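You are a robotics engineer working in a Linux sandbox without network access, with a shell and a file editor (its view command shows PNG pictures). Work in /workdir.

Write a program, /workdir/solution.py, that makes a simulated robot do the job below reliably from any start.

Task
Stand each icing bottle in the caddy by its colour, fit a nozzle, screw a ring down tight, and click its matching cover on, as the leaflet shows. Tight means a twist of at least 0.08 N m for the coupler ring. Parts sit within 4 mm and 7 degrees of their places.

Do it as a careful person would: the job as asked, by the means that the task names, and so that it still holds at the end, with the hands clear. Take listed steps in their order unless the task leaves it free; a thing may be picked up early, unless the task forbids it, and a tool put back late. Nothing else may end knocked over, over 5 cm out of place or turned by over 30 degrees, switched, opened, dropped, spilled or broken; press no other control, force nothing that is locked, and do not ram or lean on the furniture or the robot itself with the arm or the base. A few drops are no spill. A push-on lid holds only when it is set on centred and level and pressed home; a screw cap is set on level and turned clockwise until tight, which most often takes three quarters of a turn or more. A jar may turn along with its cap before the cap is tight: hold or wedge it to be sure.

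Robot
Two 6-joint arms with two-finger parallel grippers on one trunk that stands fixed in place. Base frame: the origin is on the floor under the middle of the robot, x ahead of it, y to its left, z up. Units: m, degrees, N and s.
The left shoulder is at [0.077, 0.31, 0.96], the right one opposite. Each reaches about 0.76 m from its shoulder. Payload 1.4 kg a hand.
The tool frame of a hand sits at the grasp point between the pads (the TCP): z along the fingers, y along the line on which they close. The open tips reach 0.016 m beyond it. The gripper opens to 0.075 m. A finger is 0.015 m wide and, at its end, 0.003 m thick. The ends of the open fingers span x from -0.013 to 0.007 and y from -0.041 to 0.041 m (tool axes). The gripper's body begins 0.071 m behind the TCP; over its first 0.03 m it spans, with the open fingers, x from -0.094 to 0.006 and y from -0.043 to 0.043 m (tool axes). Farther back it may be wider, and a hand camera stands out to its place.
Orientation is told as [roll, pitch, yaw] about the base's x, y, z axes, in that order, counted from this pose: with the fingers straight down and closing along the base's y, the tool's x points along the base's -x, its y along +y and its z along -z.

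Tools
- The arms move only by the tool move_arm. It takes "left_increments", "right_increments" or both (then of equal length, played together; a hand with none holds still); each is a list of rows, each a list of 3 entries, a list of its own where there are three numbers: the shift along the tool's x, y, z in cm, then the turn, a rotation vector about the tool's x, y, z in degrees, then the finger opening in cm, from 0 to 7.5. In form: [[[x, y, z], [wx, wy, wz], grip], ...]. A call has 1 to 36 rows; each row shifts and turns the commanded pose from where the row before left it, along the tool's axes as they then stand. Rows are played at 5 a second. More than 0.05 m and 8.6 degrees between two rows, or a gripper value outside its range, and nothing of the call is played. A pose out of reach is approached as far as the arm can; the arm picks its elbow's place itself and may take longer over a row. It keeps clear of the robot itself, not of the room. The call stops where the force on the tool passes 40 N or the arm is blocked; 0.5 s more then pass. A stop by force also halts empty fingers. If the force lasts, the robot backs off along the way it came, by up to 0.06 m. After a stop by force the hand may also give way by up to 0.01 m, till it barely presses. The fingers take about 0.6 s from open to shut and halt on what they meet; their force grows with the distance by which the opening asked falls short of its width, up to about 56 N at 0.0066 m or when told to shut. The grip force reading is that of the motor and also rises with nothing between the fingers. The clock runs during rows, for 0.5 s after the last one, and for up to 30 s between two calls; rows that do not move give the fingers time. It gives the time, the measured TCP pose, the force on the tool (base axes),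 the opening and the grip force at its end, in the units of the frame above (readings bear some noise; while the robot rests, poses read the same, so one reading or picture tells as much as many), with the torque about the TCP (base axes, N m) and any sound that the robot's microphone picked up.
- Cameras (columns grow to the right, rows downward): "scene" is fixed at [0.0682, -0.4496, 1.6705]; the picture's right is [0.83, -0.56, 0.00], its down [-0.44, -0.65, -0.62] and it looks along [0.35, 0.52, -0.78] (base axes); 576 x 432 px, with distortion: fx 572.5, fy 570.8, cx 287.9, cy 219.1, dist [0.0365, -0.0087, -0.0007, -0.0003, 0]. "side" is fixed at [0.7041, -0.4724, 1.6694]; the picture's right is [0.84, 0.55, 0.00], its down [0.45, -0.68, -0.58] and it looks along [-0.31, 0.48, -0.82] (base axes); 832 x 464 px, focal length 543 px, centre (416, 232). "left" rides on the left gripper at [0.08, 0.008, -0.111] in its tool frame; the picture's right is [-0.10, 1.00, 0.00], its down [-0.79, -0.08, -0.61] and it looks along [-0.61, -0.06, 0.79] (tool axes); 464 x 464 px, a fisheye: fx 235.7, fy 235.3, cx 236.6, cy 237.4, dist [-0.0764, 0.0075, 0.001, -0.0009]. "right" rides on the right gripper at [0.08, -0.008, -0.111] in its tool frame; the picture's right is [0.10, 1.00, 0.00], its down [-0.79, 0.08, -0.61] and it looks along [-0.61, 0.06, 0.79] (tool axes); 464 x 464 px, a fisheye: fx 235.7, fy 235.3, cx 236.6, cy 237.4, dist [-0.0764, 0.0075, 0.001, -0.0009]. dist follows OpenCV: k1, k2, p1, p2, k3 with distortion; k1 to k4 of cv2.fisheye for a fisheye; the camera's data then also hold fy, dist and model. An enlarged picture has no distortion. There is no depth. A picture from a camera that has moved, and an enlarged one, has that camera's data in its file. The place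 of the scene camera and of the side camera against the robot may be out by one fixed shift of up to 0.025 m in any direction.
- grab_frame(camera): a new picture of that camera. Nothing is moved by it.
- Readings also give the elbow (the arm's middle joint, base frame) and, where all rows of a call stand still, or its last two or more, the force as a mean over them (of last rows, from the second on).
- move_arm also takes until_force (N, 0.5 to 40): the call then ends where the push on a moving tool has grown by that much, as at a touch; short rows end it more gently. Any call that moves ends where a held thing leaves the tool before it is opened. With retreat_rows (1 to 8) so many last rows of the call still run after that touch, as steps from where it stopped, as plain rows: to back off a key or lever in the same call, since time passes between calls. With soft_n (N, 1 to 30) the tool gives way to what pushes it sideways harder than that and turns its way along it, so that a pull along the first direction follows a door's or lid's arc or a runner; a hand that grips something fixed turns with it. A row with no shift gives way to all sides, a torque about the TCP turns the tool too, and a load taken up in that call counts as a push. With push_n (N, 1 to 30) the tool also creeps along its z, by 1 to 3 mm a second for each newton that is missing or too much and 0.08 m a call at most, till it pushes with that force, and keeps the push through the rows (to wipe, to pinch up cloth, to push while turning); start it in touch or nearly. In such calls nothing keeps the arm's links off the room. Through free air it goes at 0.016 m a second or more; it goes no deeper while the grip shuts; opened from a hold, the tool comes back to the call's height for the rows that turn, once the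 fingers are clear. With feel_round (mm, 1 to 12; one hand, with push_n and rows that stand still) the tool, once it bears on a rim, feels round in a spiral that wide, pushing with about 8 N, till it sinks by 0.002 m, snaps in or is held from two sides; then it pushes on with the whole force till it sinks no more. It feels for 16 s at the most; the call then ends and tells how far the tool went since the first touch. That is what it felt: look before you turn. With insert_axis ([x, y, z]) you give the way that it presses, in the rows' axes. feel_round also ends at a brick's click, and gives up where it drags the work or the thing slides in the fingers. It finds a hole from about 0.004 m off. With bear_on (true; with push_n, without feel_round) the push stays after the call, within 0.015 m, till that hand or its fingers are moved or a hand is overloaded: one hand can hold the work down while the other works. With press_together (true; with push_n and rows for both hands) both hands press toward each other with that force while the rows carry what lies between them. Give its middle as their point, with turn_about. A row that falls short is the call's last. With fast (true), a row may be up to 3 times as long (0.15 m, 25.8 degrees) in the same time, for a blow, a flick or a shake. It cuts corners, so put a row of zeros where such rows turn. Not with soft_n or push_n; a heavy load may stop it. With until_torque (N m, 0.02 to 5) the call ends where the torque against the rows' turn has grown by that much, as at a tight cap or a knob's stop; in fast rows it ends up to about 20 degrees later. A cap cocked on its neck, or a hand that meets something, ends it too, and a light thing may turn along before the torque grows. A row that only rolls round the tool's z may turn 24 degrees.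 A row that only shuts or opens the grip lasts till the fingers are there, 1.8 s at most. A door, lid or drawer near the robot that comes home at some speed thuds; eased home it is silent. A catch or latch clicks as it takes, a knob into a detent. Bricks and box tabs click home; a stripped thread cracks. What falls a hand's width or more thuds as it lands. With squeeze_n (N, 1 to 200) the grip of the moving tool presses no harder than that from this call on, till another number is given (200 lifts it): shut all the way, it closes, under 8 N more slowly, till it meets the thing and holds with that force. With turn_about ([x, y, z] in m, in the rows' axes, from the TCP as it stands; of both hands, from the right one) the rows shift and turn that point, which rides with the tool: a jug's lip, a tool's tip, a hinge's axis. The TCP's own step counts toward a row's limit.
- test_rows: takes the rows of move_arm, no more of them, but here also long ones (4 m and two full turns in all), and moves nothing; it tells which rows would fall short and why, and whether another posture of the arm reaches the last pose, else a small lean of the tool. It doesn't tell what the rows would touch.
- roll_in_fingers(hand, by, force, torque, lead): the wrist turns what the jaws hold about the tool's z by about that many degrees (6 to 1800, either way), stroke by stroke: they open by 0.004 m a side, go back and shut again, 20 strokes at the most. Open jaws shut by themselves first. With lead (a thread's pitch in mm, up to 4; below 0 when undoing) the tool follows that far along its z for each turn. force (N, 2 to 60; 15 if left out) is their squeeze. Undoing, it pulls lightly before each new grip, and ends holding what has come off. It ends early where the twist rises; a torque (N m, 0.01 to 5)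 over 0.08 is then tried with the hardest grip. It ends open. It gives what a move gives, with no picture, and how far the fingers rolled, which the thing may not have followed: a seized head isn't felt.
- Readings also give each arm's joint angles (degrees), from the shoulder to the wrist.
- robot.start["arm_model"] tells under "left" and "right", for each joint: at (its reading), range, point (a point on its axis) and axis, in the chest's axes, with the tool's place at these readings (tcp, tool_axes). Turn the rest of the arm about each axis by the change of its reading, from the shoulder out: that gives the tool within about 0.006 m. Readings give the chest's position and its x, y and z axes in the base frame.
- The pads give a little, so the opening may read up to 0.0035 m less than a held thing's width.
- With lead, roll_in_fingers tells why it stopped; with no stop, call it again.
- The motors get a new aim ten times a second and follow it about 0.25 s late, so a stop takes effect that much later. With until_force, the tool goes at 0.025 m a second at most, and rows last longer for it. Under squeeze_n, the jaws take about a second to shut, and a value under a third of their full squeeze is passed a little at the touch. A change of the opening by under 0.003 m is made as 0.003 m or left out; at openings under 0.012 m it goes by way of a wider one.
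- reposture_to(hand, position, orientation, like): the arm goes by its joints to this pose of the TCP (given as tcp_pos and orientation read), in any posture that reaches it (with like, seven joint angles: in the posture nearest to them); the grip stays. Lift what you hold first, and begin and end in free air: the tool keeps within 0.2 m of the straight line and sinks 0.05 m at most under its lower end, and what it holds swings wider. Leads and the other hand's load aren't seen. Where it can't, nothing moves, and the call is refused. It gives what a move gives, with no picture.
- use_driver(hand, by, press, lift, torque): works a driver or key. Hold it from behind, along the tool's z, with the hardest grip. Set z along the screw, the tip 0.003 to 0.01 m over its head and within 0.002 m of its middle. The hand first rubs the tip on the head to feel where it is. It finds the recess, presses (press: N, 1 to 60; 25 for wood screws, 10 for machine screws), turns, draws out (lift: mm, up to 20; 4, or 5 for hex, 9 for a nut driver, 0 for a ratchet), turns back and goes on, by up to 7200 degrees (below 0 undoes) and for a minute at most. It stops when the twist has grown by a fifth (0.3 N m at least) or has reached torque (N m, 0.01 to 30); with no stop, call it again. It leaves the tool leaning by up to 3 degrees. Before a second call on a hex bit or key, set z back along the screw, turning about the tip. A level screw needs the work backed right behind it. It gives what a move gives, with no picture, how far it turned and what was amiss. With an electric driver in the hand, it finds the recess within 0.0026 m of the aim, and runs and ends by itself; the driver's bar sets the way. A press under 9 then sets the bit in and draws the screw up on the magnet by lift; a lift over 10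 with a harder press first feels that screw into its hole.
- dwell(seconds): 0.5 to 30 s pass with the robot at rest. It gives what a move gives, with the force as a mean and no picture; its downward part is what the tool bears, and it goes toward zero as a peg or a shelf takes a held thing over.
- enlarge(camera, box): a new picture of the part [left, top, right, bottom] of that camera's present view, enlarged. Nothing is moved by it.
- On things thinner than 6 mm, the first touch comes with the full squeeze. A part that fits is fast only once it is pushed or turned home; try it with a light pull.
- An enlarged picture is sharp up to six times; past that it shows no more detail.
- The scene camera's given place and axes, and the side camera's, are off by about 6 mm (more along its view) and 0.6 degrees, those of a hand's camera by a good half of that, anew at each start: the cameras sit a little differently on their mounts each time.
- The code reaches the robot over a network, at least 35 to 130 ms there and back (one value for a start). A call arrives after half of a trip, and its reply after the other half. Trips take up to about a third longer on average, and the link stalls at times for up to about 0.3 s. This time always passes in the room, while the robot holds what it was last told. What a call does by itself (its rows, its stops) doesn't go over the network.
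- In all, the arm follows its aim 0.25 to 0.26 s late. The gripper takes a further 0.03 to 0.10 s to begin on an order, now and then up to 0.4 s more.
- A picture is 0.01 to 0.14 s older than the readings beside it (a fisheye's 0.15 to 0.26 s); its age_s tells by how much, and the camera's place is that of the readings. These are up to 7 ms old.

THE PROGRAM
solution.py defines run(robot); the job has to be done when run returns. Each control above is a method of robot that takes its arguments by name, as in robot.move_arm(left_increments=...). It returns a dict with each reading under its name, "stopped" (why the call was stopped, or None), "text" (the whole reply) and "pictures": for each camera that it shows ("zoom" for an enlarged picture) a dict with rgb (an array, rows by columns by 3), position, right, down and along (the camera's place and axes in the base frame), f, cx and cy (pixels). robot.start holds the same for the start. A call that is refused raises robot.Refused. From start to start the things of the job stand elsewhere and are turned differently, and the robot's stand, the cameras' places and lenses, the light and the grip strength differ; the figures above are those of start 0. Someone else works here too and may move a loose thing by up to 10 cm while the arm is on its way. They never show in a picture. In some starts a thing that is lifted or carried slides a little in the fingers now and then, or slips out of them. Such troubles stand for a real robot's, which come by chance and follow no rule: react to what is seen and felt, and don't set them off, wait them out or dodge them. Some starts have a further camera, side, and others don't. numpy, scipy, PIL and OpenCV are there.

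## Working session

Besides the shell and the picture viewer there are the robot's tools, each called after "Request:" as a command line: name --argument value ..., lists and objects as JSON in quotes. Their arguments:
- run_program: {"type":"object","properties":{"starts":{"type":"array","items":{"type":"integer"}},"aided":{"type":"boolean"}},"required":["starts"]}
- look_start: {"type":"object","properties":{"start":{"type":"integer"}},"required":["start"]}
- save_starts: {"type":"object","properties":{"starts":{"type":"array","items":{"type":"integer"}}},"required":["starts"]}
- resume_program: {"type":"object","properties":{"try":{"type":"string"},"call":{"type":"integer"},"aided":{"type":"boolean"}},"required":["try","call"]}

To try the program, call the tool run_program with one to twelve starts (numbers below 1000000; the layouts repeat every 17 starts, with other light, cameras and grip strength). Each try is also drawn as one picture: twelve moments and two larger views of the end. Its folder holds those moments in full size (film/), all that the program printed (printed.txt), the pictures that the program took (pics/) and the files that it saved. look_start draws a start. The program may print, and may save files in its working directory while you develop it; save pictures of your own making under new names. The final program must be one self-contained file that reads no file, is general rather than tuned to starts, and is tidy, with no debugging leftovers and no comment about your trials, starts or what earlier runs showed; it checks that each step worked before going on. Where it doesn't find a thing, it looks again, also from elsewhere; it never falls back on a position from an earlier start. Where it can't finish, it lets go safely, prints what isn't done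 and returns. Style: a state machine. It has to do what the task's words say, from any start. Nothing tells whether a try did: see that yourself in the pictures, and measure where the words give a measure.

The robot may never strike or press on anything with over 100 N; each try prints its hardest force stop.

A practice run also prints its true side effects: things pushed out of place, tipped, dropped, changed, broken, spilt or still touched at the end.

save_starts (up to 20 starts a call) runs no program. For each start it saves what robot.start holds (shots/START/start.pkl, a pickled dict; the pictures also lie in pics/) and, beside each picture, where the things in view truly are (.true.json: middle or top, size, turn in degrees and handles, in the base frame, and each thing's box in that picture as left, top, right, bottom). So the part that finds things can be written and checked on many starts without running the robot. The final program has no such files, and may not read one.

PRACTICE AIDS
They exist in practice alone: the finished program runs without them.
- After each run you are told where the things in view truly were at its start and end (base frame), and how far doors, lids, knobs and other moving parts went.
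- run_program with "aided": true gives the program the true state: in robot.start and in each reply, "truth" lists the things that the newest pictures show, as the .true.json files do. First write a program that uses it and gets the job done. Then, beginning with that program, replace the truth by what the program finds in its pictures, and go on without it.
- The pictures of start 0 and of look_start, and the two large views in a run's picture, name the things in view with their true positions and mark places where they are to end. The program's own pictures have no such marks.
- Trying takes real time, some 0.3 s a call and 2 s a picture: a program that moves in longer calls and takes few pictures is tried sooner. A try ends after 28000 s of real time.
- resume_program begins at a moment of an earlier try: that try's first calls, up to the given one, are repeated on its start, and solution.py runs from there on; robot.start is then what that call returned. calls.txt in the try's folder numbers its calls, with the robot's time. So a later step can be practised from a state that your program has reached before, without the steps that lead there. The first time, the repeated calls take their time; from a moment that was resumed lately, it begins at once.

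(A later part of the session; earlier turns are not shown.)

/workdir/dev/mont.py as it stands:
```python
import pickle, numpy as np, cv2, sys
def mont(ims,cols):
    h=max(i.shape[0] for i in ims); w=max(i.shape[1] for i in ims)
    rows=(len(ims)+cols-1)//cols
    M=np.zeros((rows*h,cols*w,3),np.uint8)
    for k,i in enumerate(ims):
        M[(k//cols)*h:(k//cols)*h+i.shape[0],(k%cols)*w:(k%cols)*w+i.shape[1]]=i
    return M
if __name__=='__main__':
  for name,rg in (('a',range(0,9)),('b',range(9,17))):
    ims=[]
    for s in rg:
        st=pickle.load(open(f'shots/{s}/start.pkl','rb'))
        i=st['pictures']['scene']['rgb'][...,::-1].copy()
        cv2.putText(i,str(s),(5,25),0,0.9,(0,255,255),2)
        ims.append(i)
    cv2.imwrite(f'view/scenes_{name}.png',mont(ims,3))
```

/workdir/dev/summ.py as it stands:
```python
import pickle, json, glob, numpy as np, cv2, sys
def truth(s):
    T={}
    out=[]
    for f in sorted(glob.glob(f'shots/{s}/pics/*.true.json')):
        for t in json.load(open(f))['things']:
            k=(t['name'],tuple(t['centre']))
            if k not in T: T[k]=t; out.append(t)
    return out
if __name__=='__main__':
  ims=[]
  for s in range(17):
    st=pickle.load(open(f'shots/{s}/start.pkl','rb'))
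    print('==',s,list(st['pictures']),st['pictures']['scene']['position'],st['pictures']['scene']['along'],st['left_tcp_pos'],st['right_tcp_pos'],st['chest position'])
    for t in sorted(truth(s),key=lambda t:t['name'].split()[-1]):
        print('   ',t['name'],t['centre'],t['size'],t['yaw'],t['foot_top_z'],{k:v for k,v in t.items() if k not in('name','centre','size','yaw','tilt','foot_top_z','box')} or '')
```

View /workdir/view/scenes_a.png

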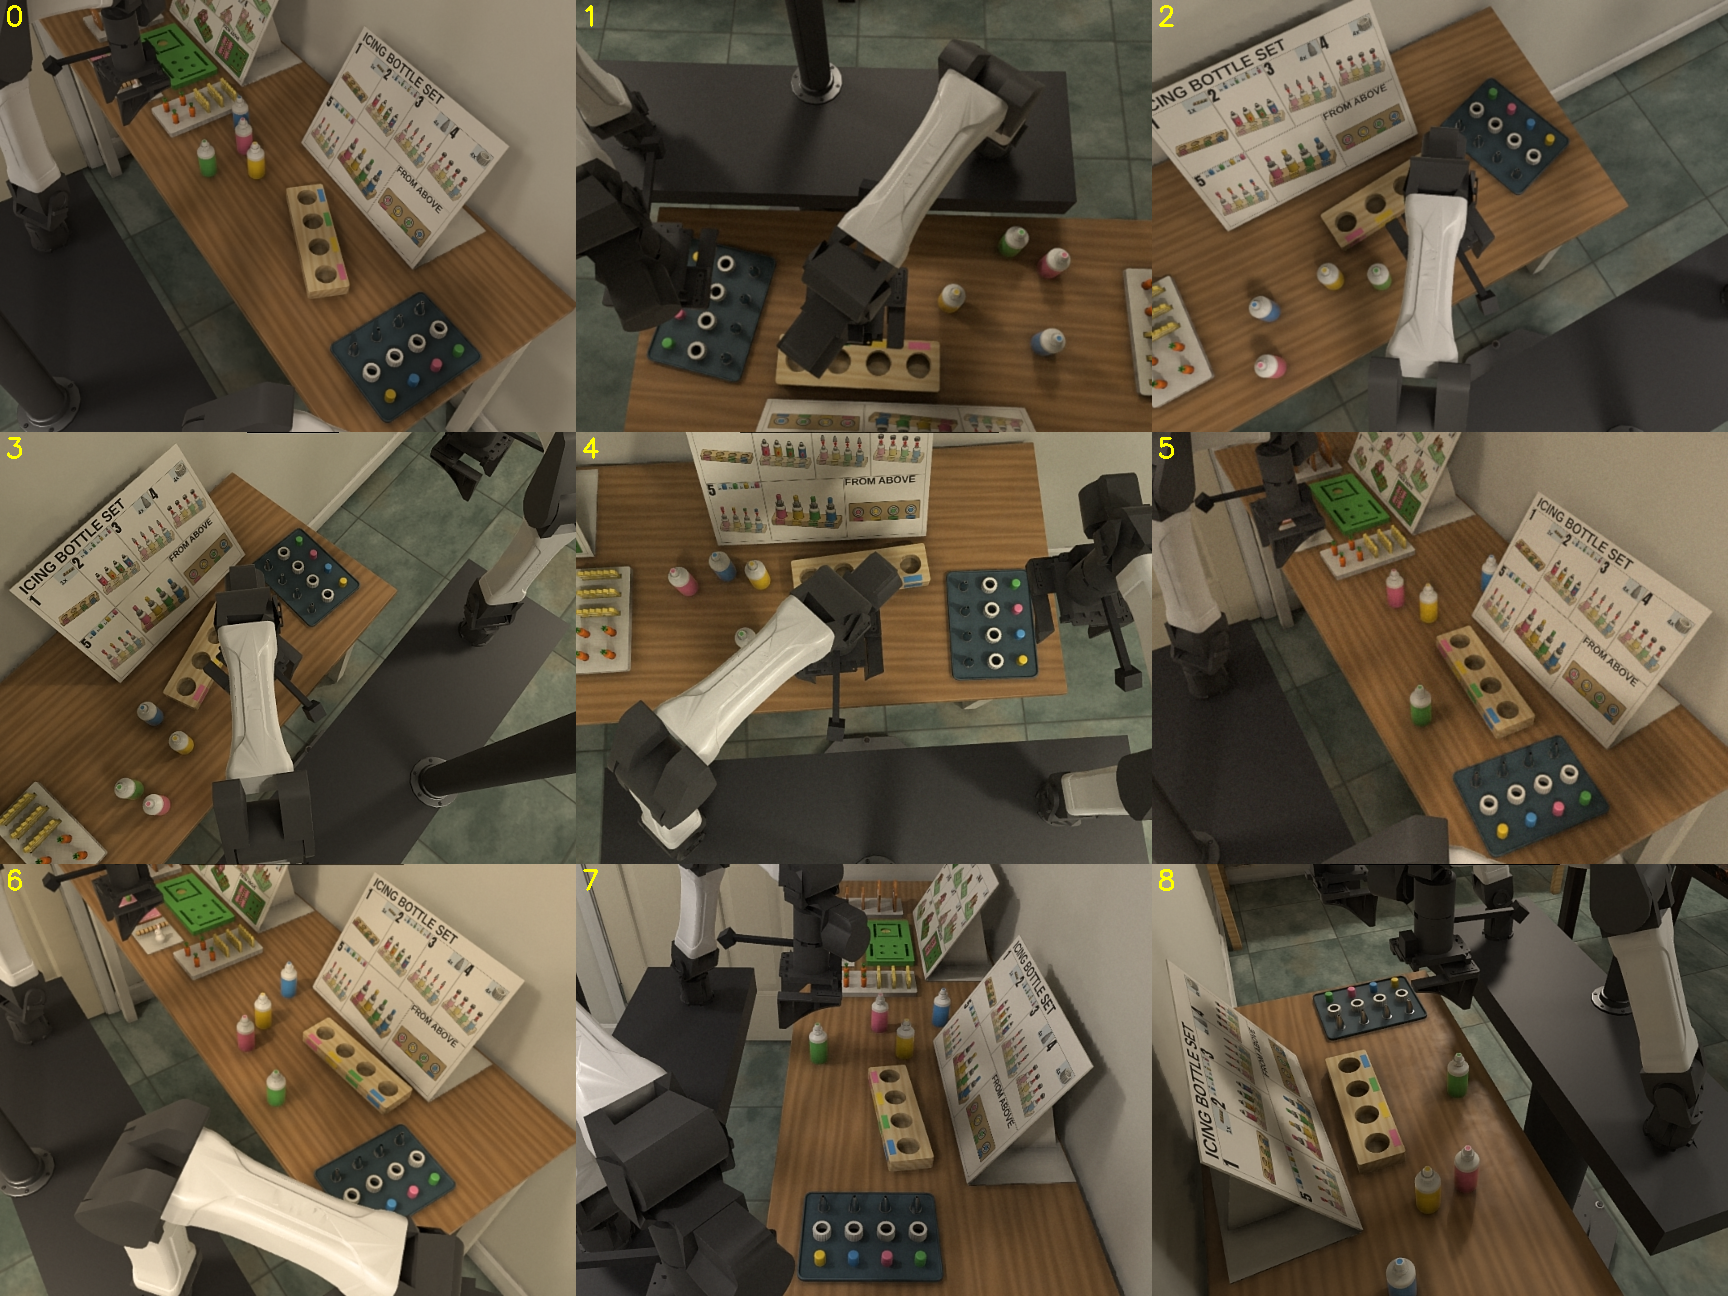

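View /workdir/view/scenes_b.png

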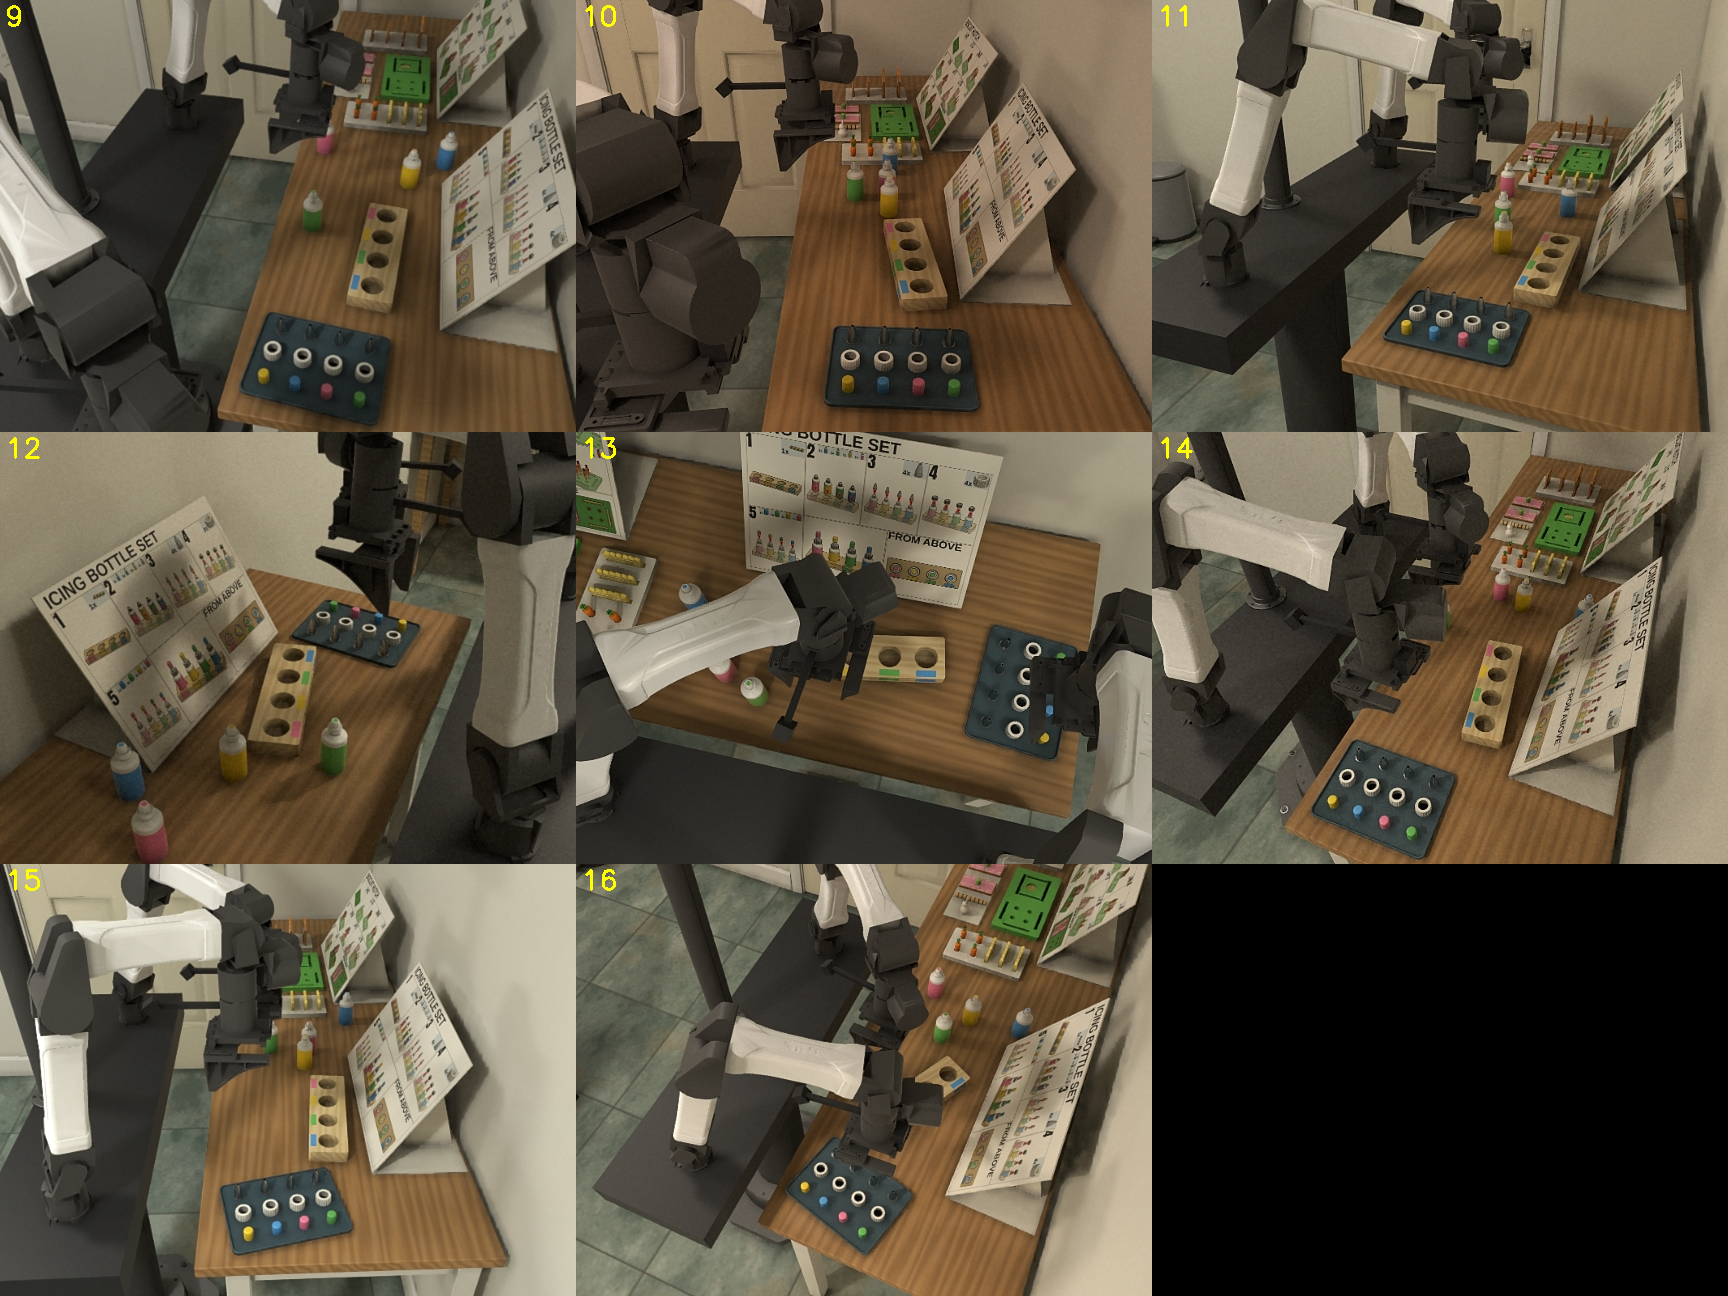

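```bash
cd /workdir; cat > solution.py <<'E'
import numpy as np
def run(robot):
    print(robot.start.keys())
    print([m for m in dir(robot) if not m.startswith('_')])
    for t in robot.start.get('truth',[]): print(t)
    r=robot.enlarge(camera='scene',box=[290,10,520,280]); print(r['text']); print({k:(v if k!='rgb' else v.shape) for k,v in r['pictures']['zoom'].items()})
    r=robot.enlarge(camera='scene',box=[330,25,430,125]); print(r['pictures']['zoom']['rgb'].shape)
    r=robot.enlarge(camera='scene',box=[400,80,510,200])
    r=robot.enlarge(camera='scene',box=[300,100,400,200])
    r=robot.enlarge(camera='scene',box=[350,160,460,270])
    r=robot.enlarge(camera='scene',box=[330,290,480,420])
    r=robot.enlarge(camera='scene',box=[190,90,290,190])
    r=robot.enlarge(camera='scene',box=[260,180,380,300])
    r=robot.enlarge(camera='left',box=[170,210,290,330]);print({k:(v if k!='rgb' else v.shape) for k,v in r['pictures']['zoom'].items()})
    r=robot.grab_frame(camera='left'); print(r['text'])
    r=robot.move_arm(left_increments=[[[0,0,-1],[0,0,0],7.5]]); print(r['text'], r.keys(), r['pictures'].keys())
E
```

```text
(no output)
```

Request:
run_program --starts '[0]' --aided true

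```text
start 0: the program ran to its end; ended at 2 s after 11 calls; force stops 0; side effects: none; picture: runs/002_start0/film.png
truly, at the start (base frame, m): bottle caddy middle [0.505, 0.102, 0.754], turned 66.0 degrees; pink icing bottle middle [0.522, 0.415, 0.787], turned 156.0 degrees; piping nozzle middle [0.419, -0.138, 0.76], turned -91.0 degrees; yellow icing bottle middle [0.505, 0.334, 0.787], turned 104.0 degrees; piping nozzle middle [0.47, -0.138, 0.76], turned -91.0 degrees; green icing bottle middle [0.417, 0.399, 0.787], turned -15.0 degrees; piping nozzle middle [0.521, -0.139, 0.76], turned -91.0 degrees; blue icing bottle middle [0.554, 0.484, 0.787], turned -73.0 degrees; piping nozzle middle [0.572, -0.14, 0.76], turned -91.0 degrees; coupler ring middle [0.418, -0.188, 0.752], turned -91.0 degrees; pink nozzle cover middle [0.52, -0.239, 0.754], turned -91.0 degrees; coupler ring middle [0.469, -0.188, 0.752], turned -91.0 degrees; yellow nozzle cover middle [0.418, -0.238, 0.754], turned -91.0 degrees; coupler ring middle [0.52, -0.189, 0.752], turned -91.0 degrees; green nozzle cover middle [0.571, -0.24, 0.754], turned -91.0 degrees; coupler ring middle [0.571, -0.19, 0.752], turned -91.0 degrees
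truly, at the end (base frame, m): bottle caddy middle [0.505, 0.102, 0.754], turned 66.0 degrees; pink icing bottle middle [0.522, 0.415, 0.787], turned 156.0 degrees; piping nozzle middle [0.419, -0.138, 0.76], turned -91.0 degrees; yellow icing bottle middle [0.505, 0.334, 0.787], turned 104.0 degrees; piping nozzle middle [0.47, -0.138, 0.76], turned -91.0 degrees; green icing bottle middle [0.417, 0.399, 0.787], turned -15.0 degrees; piping nozzle middle [0.521, -0.139, 0.76], turned -91.0 degrees; blue icing bottle middle [0.554, 0.484, 0.787], turned -73.0 degrees; piping nozzle middle [0.572, -0.14, 0.76], turned -91.0 degrees; coupler ring middle [0.418, -0.188, 0.752], turned -91.0 degrees; pink nozzle cover middle [0.52, -0.239, 0.754], turned -91.0 degrees; coupler ring middle [0.469, -0.188, 0.752], turned -91.0 degrees; yellow nozzle cover middle [0.418, -0.238, 0.754], turned -91.0 degrees; coupler ring middle [0.52, -0.189, 0.752], turned -91.0 degrees; green nozzle cover middle [0.571, -0.24, 0.754], turned -91.0 degrees; coupler ring middle [0.571, -0.19, 0.752], turned -91.0 degrees
', 'centre': [0.469, -0.188, 0.752], 'size': [0.029, 0.029, 0.016], 'yaw': -91.0, 'tilt': 0, 'foot_top_z': [0.744, 0.76]}
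{'name': 'yellow nozzle cover', 'centre': [0.418, -0.238, 0.754], 'size': [0.017, 0.017, 0.02], 'yaw': -91.0, 'tilt': 0, 'foot_top_z': [0.744, 0.764]}
{'name': 'coupler ring', 'centre': [0.52, -0.189, 0.752], 'size': [0.029, 0.029, 0.016], 'yaw': -91.0, 'tilt': 0, 'foot_top_z': [0.744, 0.76]}
{'name': 'green nozzle cover', 'centre': [0.571, -0.24, 0.754], 'size': [0.017, 0.017, 0.02], 'yaw': -91.0, 'tilt': 0, 'foot_top_z': [0.744, 0.764]}
{'name': 'coupler ring', 'centre': [0.571, -0.19, 0.752], 'size': [0.029, 0.029, 0.016], 'yaw': -91.0, 'tilt': 0, 'foot_top_z': [0.744, 0.76]}
1.61 times; it has an f, cx and cy of its own
{'position': array([ 0.0682, -0.4496,  1.6705]), 'right': array([ 0.8269, -0.5624,  0.    ]), 'down': array([-0.4392, -0.6456, -0.6247]), 'along': array([ 0.3514,  0.5166, -0.7808]), 'f': 923.8, 'cx': 105.8, 'cy': 336.5, 'age_s': 0.034, 'rgb': (435, 576, 3)}
(435, 576, 3)
{'position': array([0.1894, 0.4565, 1.0725]), 'right': array([0.0899, 0.9959, 0.0052]), 'down': array([ 0.7918, -0.0746,  0.6062]), 'along': array([ 0.6042, -0.0504, -0.7952]), 'f': 825.1, 'cx': 258.8, 'cy': 101.6, 'age_s': 0.192, 'rgb': (464, 464, 3)}
taken
clock: 1.5
left_tcp_pos: [0.2698, 0.4493, 0.9709]
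left_orientation: [0.3, 0.4, 0.4]
left_force: [0.5, -0.3, -3.5]
left_wrist_torque: [0.01, -0.01, -0.01]
left_opening: 0.075
left_gripper_force: 0.0
left_joint angles: [-30.3, 5.1, 0.0, 101.4, 73.7, 90.5, -29.9]
left_elbow: [0.0979, 0.3219, 1.2229]
right_tcp_pos: [0.2511, -0.4766, 0.9641]
right_orientation: [-0.3, 0.2, -0.3]
right_force: [0.3, 0.3, -0.7]
right_wrist_torque: [0.01, -0.02, 0.02]
right_opening: 0.075
right_gripper_force: 0.1
right_joint angles: [-36.8, 4.9, 0.0, 103.1, 72.0, 90.4, -36.5]
right_elbow: [0.0941, -0.325, 1.2229]
left joints allow a turn about the tool's z of: [90.0, -160.0]
chest position: [-0.0, -0.0001, 0.9601]
chest axes: [[1.0, 0.0, 0.0], [0.0, 1.0, 0.0], [0.0, 0.0, 1.0]] dict_keys(['stopped', 'text', 'clock', 'left_tcp_pos', 'left_orientation', 'left_force', 'left_wrist_torque', 'left_opening', 'left_gripper_force', 'left_joint angles', 'left_elbow', 'right_tcp_pos', 'right_orientation', 'right_force', 'right_wrist_torque', 'right_opening', 'right_gripper_force', 'right_joint angles', 'right_elbow', "left joints allow a turn about the tool's z of", 'chest position', 'chest axes', 'truth', 'pictures']) dict_keys([])
```

```bash
cd /workdir; ls -R runs | head -70; head -c 1500 runs/002_start0/printed.txt; cat runs/002_start0/calls.txt; python3 - <<'E'
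import sys,glob,cv2
sys.path.insert(0,'dev')
from mont import mont
f=sorted(glob.glob('runs/002_start0/pics/*zoom*.png'))
print(f)
cv2.imwrite('view/z.png',mont([cv2.imread(x) for x in f],3))
E
```

```text
runs:
002_start0

runs/002_start0:
calls.txt
film
film.png
pics
printed.txt
solution.py

runs/002_start0/film:
00_0s.png
01_0s.png
02_0s.png
03_0s.png
04_0s.png
05_0s.png
06_2s.png
07_2s.png
08_2s.png
09_2s.png
10_2s.png
11_2s.png

runs/002_start0/pics:
000_left.json
000_left.png
000_right.json
000_right.png
000_scene.json
000_scene.png
000_side.json
000_side.png
001_zoom.json
001_zoom.png
002_zoom.json
002_zoom.png
003_zoom.json
003_zoom.png
004_zoom.json
004_zoom.png
005_zoom.json
005_zoom.png
006_zoom.json
006_zoom.png
007_zoom.json
007_zoom.png
008_zoom.json
008_zoom.png
009_zoom.json
009_zoom.png
010_left.json
010_left.png
dict_keys(['stopped', 'text', 'clock', 'left_tcp_pos', 'left_orientation', 'left_force', 'left_wrist_torque', 'left_opening', 'left_gripper_force', 'left_joint angles', 'left_elbow', 'right_tcp_pos', 'right_orientation', 'right_force', 'right_wrist_torque', 'right_opening', 'right_gripper_force', 'right_joint angles', 'right_elbow', 'chest position', 'chest axes', 'truth', 'pictures', 'arm_model'])
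['Refused', 'start']
{'name': 'bottle caddy', 'centre': [0.505, 0.102, 0.754], 'size': [0.266, 0.08, 0.028], 'yaw': 66.0, 'tilt': 0, 'foot_top_z': [0.74, 0.768]}
{'name': 'pink icing bottle', 'centre': [0.522, 0.415, 0.787], 'size': [0.038, 0.038, 0.094], 'yaw': 156.0, 'tilt': 0, 'foot_top_z': [0.74, 0.834]}
{'name': 'piping nozzle', 'centre': [0.419, -0.138, 0.76], 'size': [0.02, 0.02, 0.032], 'yaw': -91.0, 'tilt': 0, 'foot_top_z': [0.744, 0.776]}
{'name': 'yellow icing bottle', 'centre': [0.505, 0.334, 0.787], 'size': [0.038, 0.038, 0.094], 'yaw': 104.0, 'tilt': 0, 'foot_top_z': [0.74, 0.834]}
{'name': 'piping nozzle', 'centre': [0.47, -0.138, 0.76], 'size': [0.02, 0.02, 0.032], 'yaw': -91.0, 'tilt': 0, 'foot_top_z': [0.744, 0.776]}
{'name': 'green icing bottle', 'centre': [0.417, 0.399, 0.787], 'size': [0.038, 0.038, 0.094], 'yaw': -15.0, 'tilt': 0, 'foot_top_z': [0.74, 0.834]}
{'name': 'piping nozzle', 'centre': [0.521, -0.139, 0.76], 'size': [0.02, 0.02, 0.032], 'yaw': -91.0, 'tilt': 0, 'foot_top_z': [0.744, 0.776]}
{'name': 'blue icing bottle', 'centre': [0.554, 0.484, 0.787]1 0.1 s enlarge
2 0.2 s enlarge
3 0.2 s enlarge
4 0.3 s enlarge
5 0.3 s enlarge
6 0.4 s enlarge
7 0.5 s enlarge
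8 0.6 s enlarge
9 0.7 s enlarge
10 0.7 s grab_frame
11 1.5 s move_arm
['runs/002_start0/pics/001_zoom.png', 'runs/002_start0/pics/002_zoom.png', 'runs/002_start0/pics/003_zoom.png', 'runs/002_start0/pics/004_zoom.png', 'runs/002_start0/pics/005_zoom.png', 'runs/002_start0/pics/006_zoom.png', 'runs/002_start0/pics/007_zoom.png', 'runs/002_start0/pics/008_zoom.png', 'runs/002_start0/pics/009_zoom.png']
```

View /workdir/view/z.png

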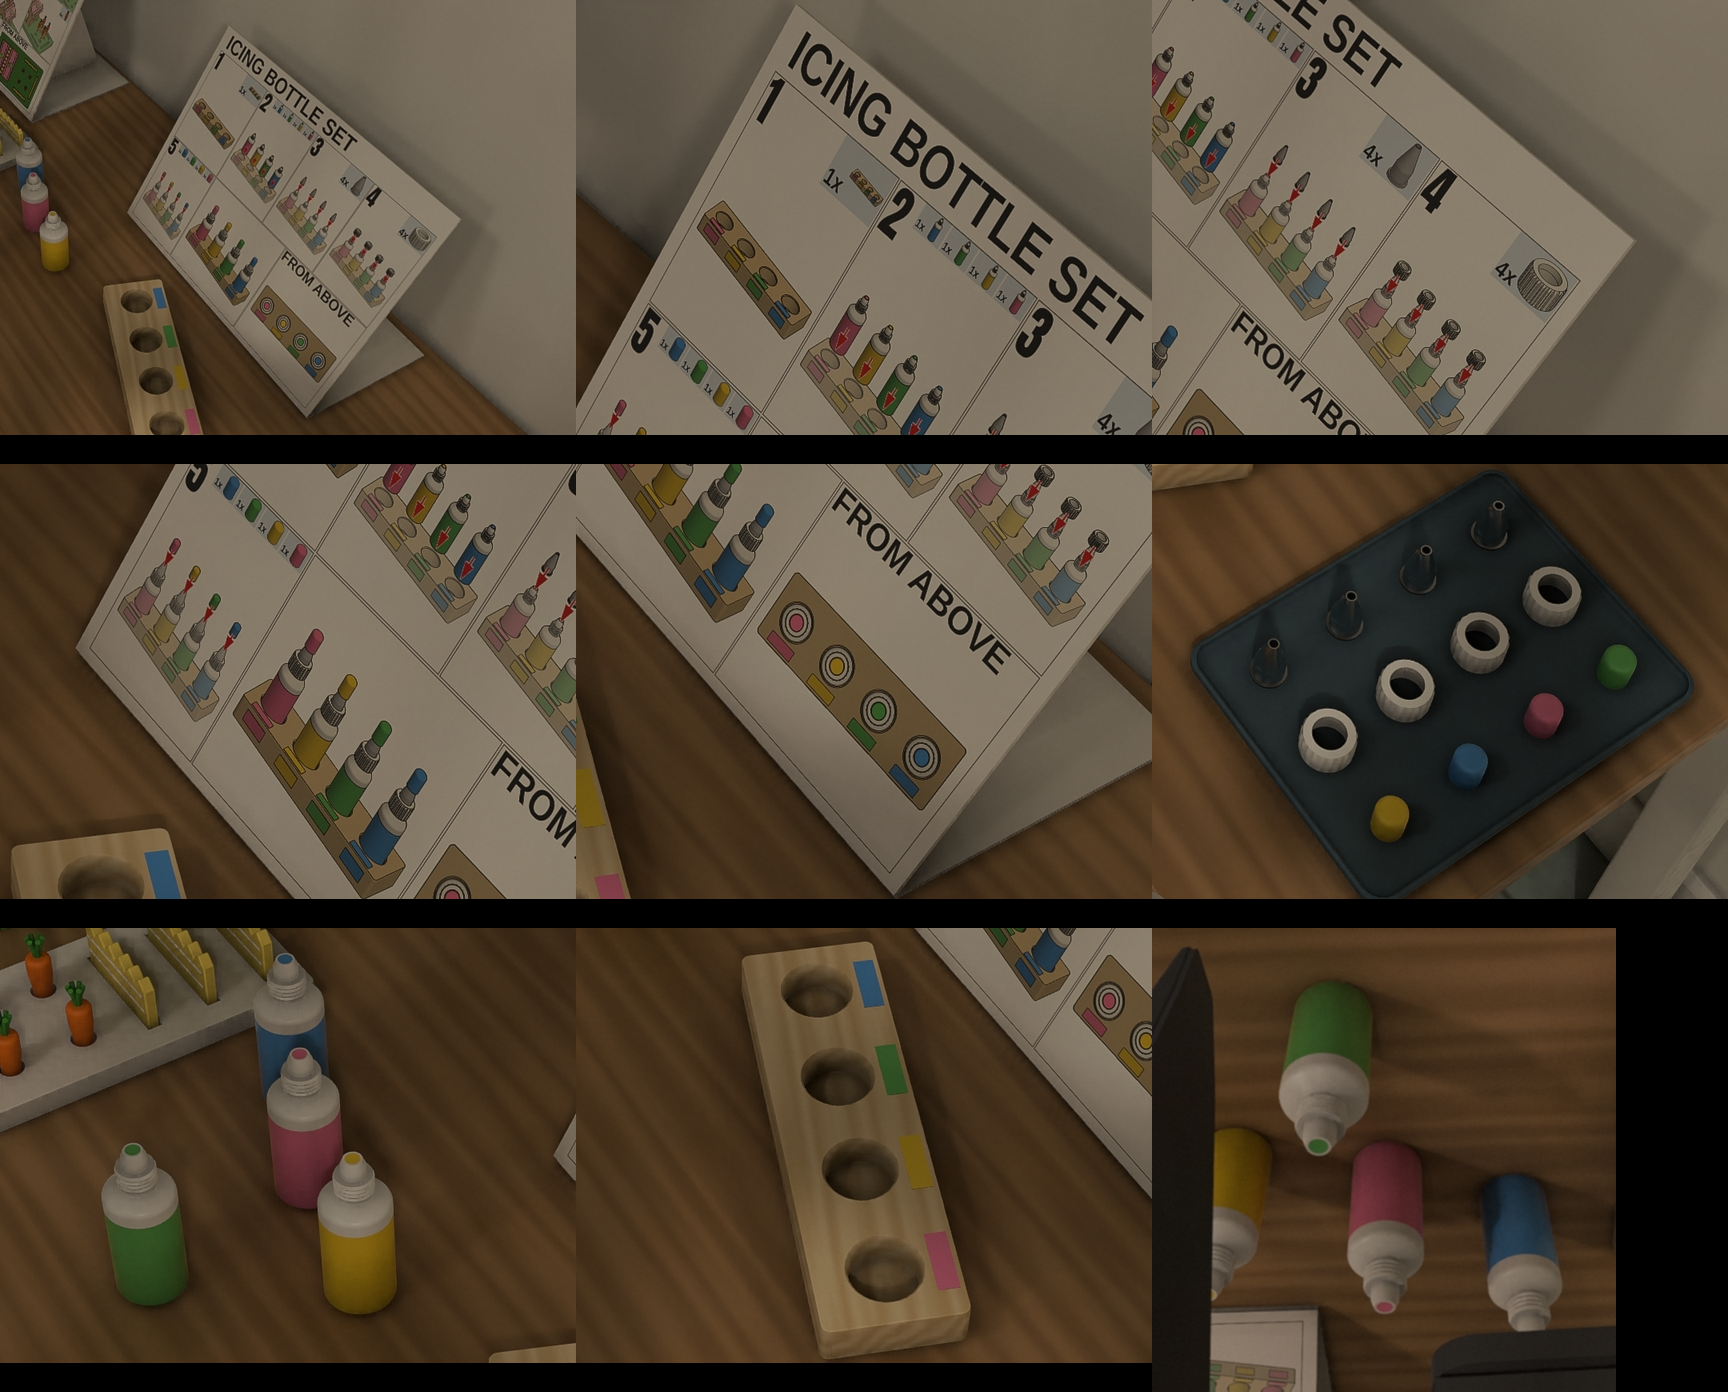

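```bash
cd /workdir; cat > dev/chk1.py <<'E'
import pickle, json, numpy as np, cv2,sys
from scipy.spatial.transform import Rotation as Rot
from scipy.optimize import least_squares
sys.path.insert(0,'dev')
from summ import truth
np.set_printoptions(precision=4,suppress=True,linewidth=170)
# zero-pose screws
for s in (0,1,5):
  st=pickle.load(open(f'shots/{s}/start.pkl','rb'))
  for h in ('left','right'):
    m=st['arm_model'][h]
    P=np.array(m['point']);A=np.array(m['axis']);q=np.array(m['at']);tcp=np.array(m['tcp']);R=np.array(m['tool_axes']).T
    tgt=np.array([0,0,0,90,90,90,0.])
    for i in range(7):
        if i==2: continue
        r=Rot.from_rotvec(A[i]/np.linalg.norm(A[i])*np.radians(tgt[i]-q[i])).as_matrix()
        P[i+1:]=(P[i+1:]-P[i])@r.T+P[i];A[i+1:]=A[i+1:]@r.T;tcp=r@(tcp-P[i])+P[i];R=r@R
    print(s,h);print(np.c_[P,A][[0,1,3,4,5,6]]);print(tcp,R.round(3).tolist())
print()
for s in range(17):
    T=truth(s)
    f=lambda k:[t['centre'][:2] for t in T if k in t['name']]
    c=[t for t in T if 'caddy' in t['name']][0]
    u=np.array([np.cos(np.radians(c['yaw'])),np.sin(np.radians(c['yaw']))])
    H=np.array(c['centre'][:2])+np.outer([-.096,-.032,.032,.096],u)
    L=np.array([.06,.3]);Rr=np.array([.06,-.3])
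    d=lambda X,o:np.linalg.norm(np.array(X)-o,axis=1).round(2)
    small=f('piping')+f('ring')+f('cover')
    print(s,'holesL',d(H,L),'holesR',d(H,Rr),'bottL',d(f('icing'),L),'smallR',d(small,Rr).min(),d(small,Rr).max(),'smallL',d(small,L).min(),d(small,L).max())
E
python3 dev/chk1.py
```

```text
0 left
[[ 0.06    0.3    -0.0409  0.      0.     -1.    ]
 [ 0.08    0.2999 -0.     -0.      1.      0.    ]
 [ 0.08    0.3     0.264  -0.      1.     -0.    ]
 [ 0.325   0.2999  0.324  -0.      1.      0.    ]
 [ 0.3645  0.3     0.25    1.      0.     -0.0001]
 [ 0.325   0.3     0.2147  0.     -0.0001  1.    ]]
[0.281  0.3    0.0837] [[-1.0, 0.0, -0.0], [-0.0, 1.0, 0.0], [0.0, 0.0, -1.0]]
0 right
[[ 0.06   -0.3    -0.0409  0.      0.      1.    ]
 [ 0.0799 -0.3     0.     -0.      1.      0.    ]
 [ 0.08   -0.3     0.264  -0.      1.      0.    ]
 [ 0.325  -0.3     0.3241 -0.      1.      0.    ]
 [ 0.3645 -0.2999  0.25   -1.     -0.     -0.    ]
 [ 0.325  -0.3     0.2148  0.     -0.     -1.    ]]
[ 0.281  -0.3     0.0837] [[-1.0, -0.0, 0.0], [-0.0, 1.0, -0.0], [-0.0, -0.0, -1.0]]
1 left
[[ 0.06    0.3    -0.0409  0.      0.     -1.    ]
 [ 0.08    0.3    -0.     -0.0001  1.      0.    ]
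 [ 0.08    0.3     0.264  -0.0001  1.      0.    ]
 [ 0.325   0.3     0.324  -0.0001  1.     -0.    ]
 [ 0.3645  0.3     0.25    1.      0.0001  0.    ]
 [ 0.325   0.3     0.2147  0.      0.      1.    ]]
[0.281  0.3    0.0837] [[-1.0, -0.0, -0.0], [-0.0, 1.0, -0.0], [-0.0, -0.0, -1.0]]
1 right
[[ 0.06   -0.3    -0.0409  0.      0.      1.    ]
 [ 0.0799 -0.3     0.      0.      1.      0.    ]
 [ 0.08   -0.2999  0.264   0.      1.      0.    ]
 [ 0.325  -0.3     0.324   0.      1.      0.    ]
 [ 0.3645 -0.3     0.25   -1.      0.     -0.    ]
 [ 0.325  -0.2999  0.2147  0.     -0.     -1.    ]]
[ 0.281  -0.3     0.0837] [[-1.0, -0.0, 0.0], [-0.0, 1.0, -0.0], [-0.0, -0.0, -1.0]]
5 left
[[ 0.06    0.3    -0.0409  0.      0.     -1.    ]
 [ 0.08    0.3     0.      0.      1.      0.    ]
 [ 0.08    0.3     0.264   0.      1.     -0.    ]
 [ 0.325   0.3     0.324   0.      1.     -0.    ]
 [ 0.3645  0.3     0.25    1.     -0.     -0.    ]
 [ 0.3251  0.3     0.2147  0.     -0.      1.    ]]
[0.2811 0.3    0.0837] [[-1.0, 0.0, -0.0], [0.0, 1.0, 0.0], [0.0, 0.0, -1.0]]
5 right
[[ 0.06   -0.3    -0.0409  0.      0.      1.    ]
 [ 0.08   -0.3     0.      0.0001  1.      0.    ]
 [ 0.08   -0.3     0.264   0.0001  1.     -0.    ]
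 [ 0.325  -0.3     0.3241  0.0001  1.     -0.    ]
 [ 0.3645 -0.3001  0.2501 -1.      0.0001  0.    ]
 [ 0.325  -0.3001  0.2148  0.      0.0001 -1.    ]]
[ 0.281  -0.3     0.0838] [[-1.0, 0.0, 0.0], [0.0, 1.0, 0.0], [-0.0, 0.0, -1.0]]

0 holesL [0.5  0.49 0.49 0.5 ] holesR [0.51 0.57 0.63 0.69] bottL [0.48 0.45 0.37 0.53] smallR 0.36 0.54 smallL 0.57 0.74
1 holesL [0.38 0.4  0.44 0.47] holesR [0.6  0.55 0.51 0.46] bottL [0.22 0.26 0.16 0.33] smallR 0.21 0.4 smallL 0.45 0.63
2 holesL [0.48 0.5  0.53 0.57] holesR [0.7  0.65 0.62 0.58] bottL [0.33 0.39 0.36 0.41] smallR 0.44 0.59 smallL 0.59 0.75
3 holesL [0.42 0.46 0.51 0.56] holesR [0.6  0.57 0.54 0.52] bottL [0.28 0.32 0.34 0.41] smallR 0.3 0.48 smallL 0.56 0.74
4 holesL [0.49 0.53 0.57 0.61] holesR [0.59 0.55 0.52 0.5 ] bottL [0.45 0.47 0.33 0.48] smallR 0.26 0.42 smallL 0.57 0.74
5 holesL [0.48 0.48 0.5  0.52] holesR [0.73 0.68 0.63 0.59] bottL [0.45 0.47 0.36 0.64] smallR 0.37 0.55 smallL 0.47 0.65
6 holesL [0.6  0.63 0.67 0.72] holesR [0.64 0.62 0.6  0.58] bottL [0.42 0.47 0.49 0.57] smallR 0.35 0.51 smallL 0.65 0.82
7 holesL [0.44 0.47 0.51 0.55] holesR [0.6  0.56 0.53 0.5 ] bottL [0.4  0.45 0.26 0.55] smallR 0.28 0.45 smallL 0.55 0.72
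8 holesL [0.44 0.47 0.51 0.56] holesR [0.56 0.52 0.48 0.45] bottL [0.29 0.35 0.36 0.43] smallR 0.23 0.39 smallL 0.59 0.74
9 holesL [0.48 0.5  0.52 0.55] holesR [0.67 0.62 0.58 0.54] bottL [0.33 0.51 0.35 0.6 ] smallR 0.31 0.49 smallL 0.53 0.7
10 holesL [0.48 0.51 0.54 0.57] holesR [0.68 0.64 0.6  0.57] bottL [0.45 0.44 0.38 0.5 ] smallR 0.37 0.54 smallL 0.55 0.73
11 holesL [0.47 0.48 0.51 0.54] holesR [0.68 0.63 0.59 0.55] bottL [0.33 0.37 0.31 0.46] smallR 0.28 0.47 smallL 0.47 0.64
12 holesL [0.37 0.42 0.46 0.52] holesR [0.58 0.54 0.52 0.49] bottL [0.42 0.37 0.27 0.49] smallR 0.27 0.45 smallL 0.5 0.68
13 holesL [0.41 0.46 0.52 0.57] holesR [0.47 0.44 0.41 0.39] bottL [0.28 0.41 0.28 0.37] smallR 0.27 0.42 smallL 0.63 0.8
14 holesL [0.46 0.49 0.53 0.58] holesR [0.6  0.56 0.53 0.5 ] bottL [0.35 0.41 0.28 0.57] smallR 0.25 0.41 smallL 0.58 0.74
15 holesL [0.49 0.51 0.54 0.57] holesR [0.63 0.59 0.54 0.51] bottL [0.43 0.42 0.33 0.57] smallR 0.28 0.44 smallL 0.55 0.7
16 holesL [0.44 0.42 0.41 0.41] holesR [0.39 0.45 0.51 0.58] bottL [0.27 0.37 0.33 0.49] smallR 0.21 0.39 smallL 0.49 0.67
```

```bash
cd /workdir; cat > dev/lib0.py <<'E'
import time, pickle
import numpy as np, cv2
from scipy.spatial.transform import Rotation as Rot
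np.set_printoptions(precision=4,suppress=True,linewidth=170)
R0=np.diag([-1.,1.,-1.])
def rv(v): return Rot.from_rotvec(v).as_matrix()
def logR(R): return Rot.from_matrix(R).as_rotvec()
def rpy2R(o): return Rot.from_euler('xyz',o,degrees=True).as_matrix()@R0
def toolR(yaw,tilt=0.):
    return rv([0,0,np.radians(yaw)])@rv([0,-np.radians(tilt),0])@R0
class Kin:
    def __init__(s,side):
        g=1 if side=='left' else -1
        s.g=g
        s.P=np.array([[.06,0,-.0409],[.08,0,0],[.08,0,.264],[.325,0,.324],[.3645,0,.25],[.325,0,.2147]])+[0,.3*g,.96]
        s.A=np.array([[0,0,-g],[0,1,0],[0,1,0],[0,1,0],[g,0,0],[0,0,g]],float)
        s.tcp=np.array([.281,.3*g,.96+.0837]); s.q0=np.radians([0,0,90,90,90,0])
        s.lo=np.radians([-148,-88,2,-88,2,-118]); s.hi=np.radians([173,118,175,88,178,118])
    def fk(s,q,jac=False):
        R=np.eye(3);t=np.zeros(3);ax=[];pt=[]
        for i in range(6):
            ax.append(R@s.A[i]);pt.append(R@s.P[i]+t)
            r=rv(s.A[i]*(q[i]-s.q0[i])); t=t+R@(s.P[i]-r@s.P[i]); R=R@r
        p=R@s.tcp+t
        if jac:
            ax=np.array(ax);pt=np.array(pt)
            return p,R@R0,np.vstack([np.cross(ax,p-pt).T,ax.T])
        return p,R@R0
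    def ik(s,p,R,q):
        q=np.array(q,float)
        for _ in range(60):
            pp,RR,J=s.fk(q,True)
            e=np.r_[p-pp,logR(R@RR.T)]
            if np.abs(e).max()<1e-7: break
            d=J.T@np.linalg.solve(J@J.T+1e-6*np.eye(6),e)
            q+=d*min(1,.3/np.abs(d).max())
        return q,np.abs(e).max()
def joints(r,side): return np.radians(np.array(r[side+'_joint angles'])[[0,1,3,4,5,6]])
class Arm:
    def __init__(s,robot,side,log):
        s.robot=robot;s.side=side;s.kin=Kin(side);s.log=log
        s.r=robot.start;s.sync();s.grip=100*robot.start[side+'_opening']
    def read(s): return np.array(s.r[s.side+'_tcp_pos']),rpy2R(s.r[s.side+'_orientation'])
    def sync(s): s.p,s.R=s.read()
    def rows(s,p,R,step=.02,astep=6,n=None):
        w=logR(s.R.T@R)
        n=n or max(1,int(np.ceil(max(np.linalg.norm(p-s.p)/step,np.degrees(np.linalg.norm(w))/astep))))
        out=[]
        for k in range(n):
            Rk=s.R@rv(w*k/n)
            out.append([(100*Rk.T@(p-s.p)/n).tolist(),np.degrees(w/n).tolist(),float(s.grip)])
        return out
    def go(s,p=None,R=None,step=.02,astep=6,n=None,hold=0,grip=None,tag='',**kw):
        p=s.p if p is None else np.array(p,float);R=s.R if R is None else R
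        if grip is not None: s.grip=grip
        rows=s.rows(p,R,step,astep,n)+[[[0,0,0],[0,0,0],float(s.grip)]]*hold
        for k in range(0,len(rows),36):
            s.r=s.robot.move_arm(**{s.side+'_increments':rows[k:k+36]},**kw)
            if s.r['stopped']: break
        s.p,s.R=p,R
        s.show(tag)
        if s.r['stopped']: s.sync()
        return s.r
    def show(s,tag=''):
        pm,Rm=s.read();r=s.r;h=s.side
        s.log.append(dict(side=h,tag=tag,p=s.p,R=s.R,r={k:v for k,v in r.items() if k!='pictures'}))
        qc,e=s.kin.ik(s.p,s.R,joints(r,h))
        print(h[0],tag,'t',r['clock'],'p',pm,'err mm',(1e3*(pm-s.p)).round(1),'deg',np.degrees(logR(Rm@s.R.T)).round(1),'dq',np.degrees(joints(r,h)-qc).round(2),'F',r[h+'_force'],'T',r[h+'_wrist_torque'],'open',r[h+'_opening'],r[h+'_gripper_force'],r['stopped'] or '')
        extra=[l for l in r['text'].split('\n') if not l.startswith(('left_','right_','clock','chest','left joints','right joints'))]
        if extra: print('    >>',extra)
def find(robot,name): return [t for t in robot.start['truth'] if name in t['name']]
E
cat > dev/e1.py <<'E'
def run(robot):
    log=[];L=Arm(robot,'left',log);R=Arm(robot,'right',log)
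    R.go(tag='still',hold=1)
    R.go([.33,-.17,.90],toolR(20),tag='over tray')
    R.go(tag='still',hold=3)
    R.go(tag='still',hold=3)
    for ax in range(3):
        for sg in (1,-1):
            for k in range(8):
                d=np.zeros(3);d[ax]=sg*.001
                R.go(R.p+d,tag=f'step{ax}{sg:+d}')
    for k in range(4):
        R.go(R.p+[0,.02,0],tag='big+');R.go(R.p-[0,.02,0],tag='big-')
    R.go([.33,-.17,.82],toolR(20),tag='low')
    robot.grab_frame(camera='right')
    robot.enlarge(camera='right',box=[137,140,337,340])
    robot.enlarge(camera='side',box=[0,0,832,464])
    R.go(grip=3.0,tag='grip3')
    robot.grab_frame(camera='right')
    R.go(grip=0.0,tag='grip0')
    robot.grab_frame(camera='right')
    robot.enlarge(camera='right',box=[137,140,337,340])
    pickle.dump(log,open('log.pkl','wb'))
    import os; print(os.getcwd(), os.listdir('.'), os.path.exists('/workdir/dev'))
E
cat dev/lib0.py dev/e1.py > solution.py
```

```text
(no output)
```

Request:
run_program --starts '[1]'

```text
start 1: the program crashed; ended at 0 s after 1 calls; force stops 0; side effects: none; picture: runs/003_start1/film.png
truly, at the start (base frame, m): bottle caddy middle [0.421, 0.087, 0.754], turned -91.0 degrees; pink icing bottle middle [0.246, 0.415, 0.787], turned 135.0 degrees; piping nozzle middle [0.27, -0.102, 0.76], turned -102.0 degrees; yellow icing bottle middle [0.312, 0.24, 0.787], turned 68.0 degrees; piping nozzle middle [0.32, -0.113, 0.76], turned -102.0 degrees; green icing bottle middle [0.209, 0.348, 0.787], turned 68.0 degrees; piping nozzle middle [0.37, -0.123, 0.76], turned -102.0 degrees; blue icing bottle middle [0.379, 0.396, 0.787], turned -51.0 degrees; piping nozzle middle [0.42, -0.134, 0.76], turned -102.0 degrees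; coupler ring middle [0.26, -0.151, 0.752], turned -102.0 degrees; pink nozzle cover middle [0.349, -0.221, 0.754], turned -102.0 degrees; coupler ring middle [0.309, -0.161, 0.752], turned -102.0 degrees; yellow nozzle cover middle [0.249, -0.199, 0.754], turned -102.0 degrees; coupler ring middle [0.359, -0.172, 0.752], turned -102.0 degrees; green nozzle cover middle [0.398, -0.232, 0.754], turned -102.0 degrees; coupler ring middle [0.409, -0.183, 0.752], turned -102.0 degrees
truly, at the end (base frame, m): bottle caddy middle [0.421, 0.087, 0.754], turned -91.0 degrees; pink icing bottle middle [0.246, 0.415, 0.787], turned 135.0 degrees; piping nozzle middle [0.27, -0.102, 0.76], turned -102.0 degrees; yellow icing bottle middle [0.312, 0.24, 0.787], turned 68.0 degrees; piping nozzle middle [0.32, -0.113, 0.76], turned -102.0 degrees; green icing bottle middle [0.209, 0.348, 0.787], turned 68.0 degrees; piping nozzle middle [0.37, -0.123, 0.76], turned -102.0 degrees; blue icing bottle middle [0.379, 0.396, 0.787], turned -51.0 degrees; piping nozzle middle [0.42, -0.134, 0.76], turned -102.0 degrees; coupler ring middle [0.26, -0.151, 0.752], turned -102.0 degrees; pink nozzle cover middle [0.349, -0.221, 0.754], turned -102.0 degrees; coupler ring middle [0.309, -0.161, 0.752], turned -102.0 degrees; yellow nozzle cover middle [0.249, -0.199, 0.754], turned -102.0 degrees; coupler ring middle [0.359, -0.172, 0.752], turned -102.0 degrees; green nozzle cover middle [0.398, -0.232, 0.754], turned -102.0 degrees; coupler ring middle [0.409, -0.183, 0.752], turned -102.0 degrees
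Traceback (most recent call last):
  File "solution.py", line 74, in run
    R.go(tag='still',hold=1)
    ~~~~^^^^^^^^^^^^^^^^^^^^
  File "solution.py", line 58, in go
    s.r=s.robot.move_arm(**{s.side+'_increments':rows[k:k+36]},**kw)
        ~~~~~~~~~~~~~~~~^^^^^^^^^^^^^^^^^^^^^^^^^^^^^^^^^^^^^^^^^^^^
Refused: 7.51 is not a number from 0 to 7.5
```

```bash
cd /workdir; d=$(ls -d runs/* | tail -1); ls $d $d/pics; cut -c1-150 $d/printed.txt | sed 's/ F .*//; s/  */ /g'
```

```text
runs/003_start1:
film
film.png
pics
printed.txt
solution.py

runs/003_start1/pics:
000_left.json
000_left.png
000_right.json
000_right.png
000_scene.json
000_scene.png
000_side.json
000_side.png
Traceback (most recent call last):
 File "solution.py", line 74, in run
 R.go(tag='still',hold=1)
 ~~~~^^^^^^^^^^^^^^^^^^^^
 File "solution.py", line 58, in go
 s.r=s.robot.move_arm(**{s.side+'_increments':rows[k:k+36]},**kw)
 ~~~~~~~~~~~~~~~~^^^^^^^^^^^^^^^^^^^^^^^^^^^^^^^^^^^^^^^^^^^^
Refused: 7.51 is not a number from 0 to 7.5
```

```bash
cd /workdir; sed -i "s/s.grip=100\*robot.start\[side+'_opening'\]/s.grip=min(7.5,100*robot.start[side+'_opening'])/" dev/lib0.py; cat dev/lib0.py dev/e1.py > solution.py
```

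```text
(no output)
```

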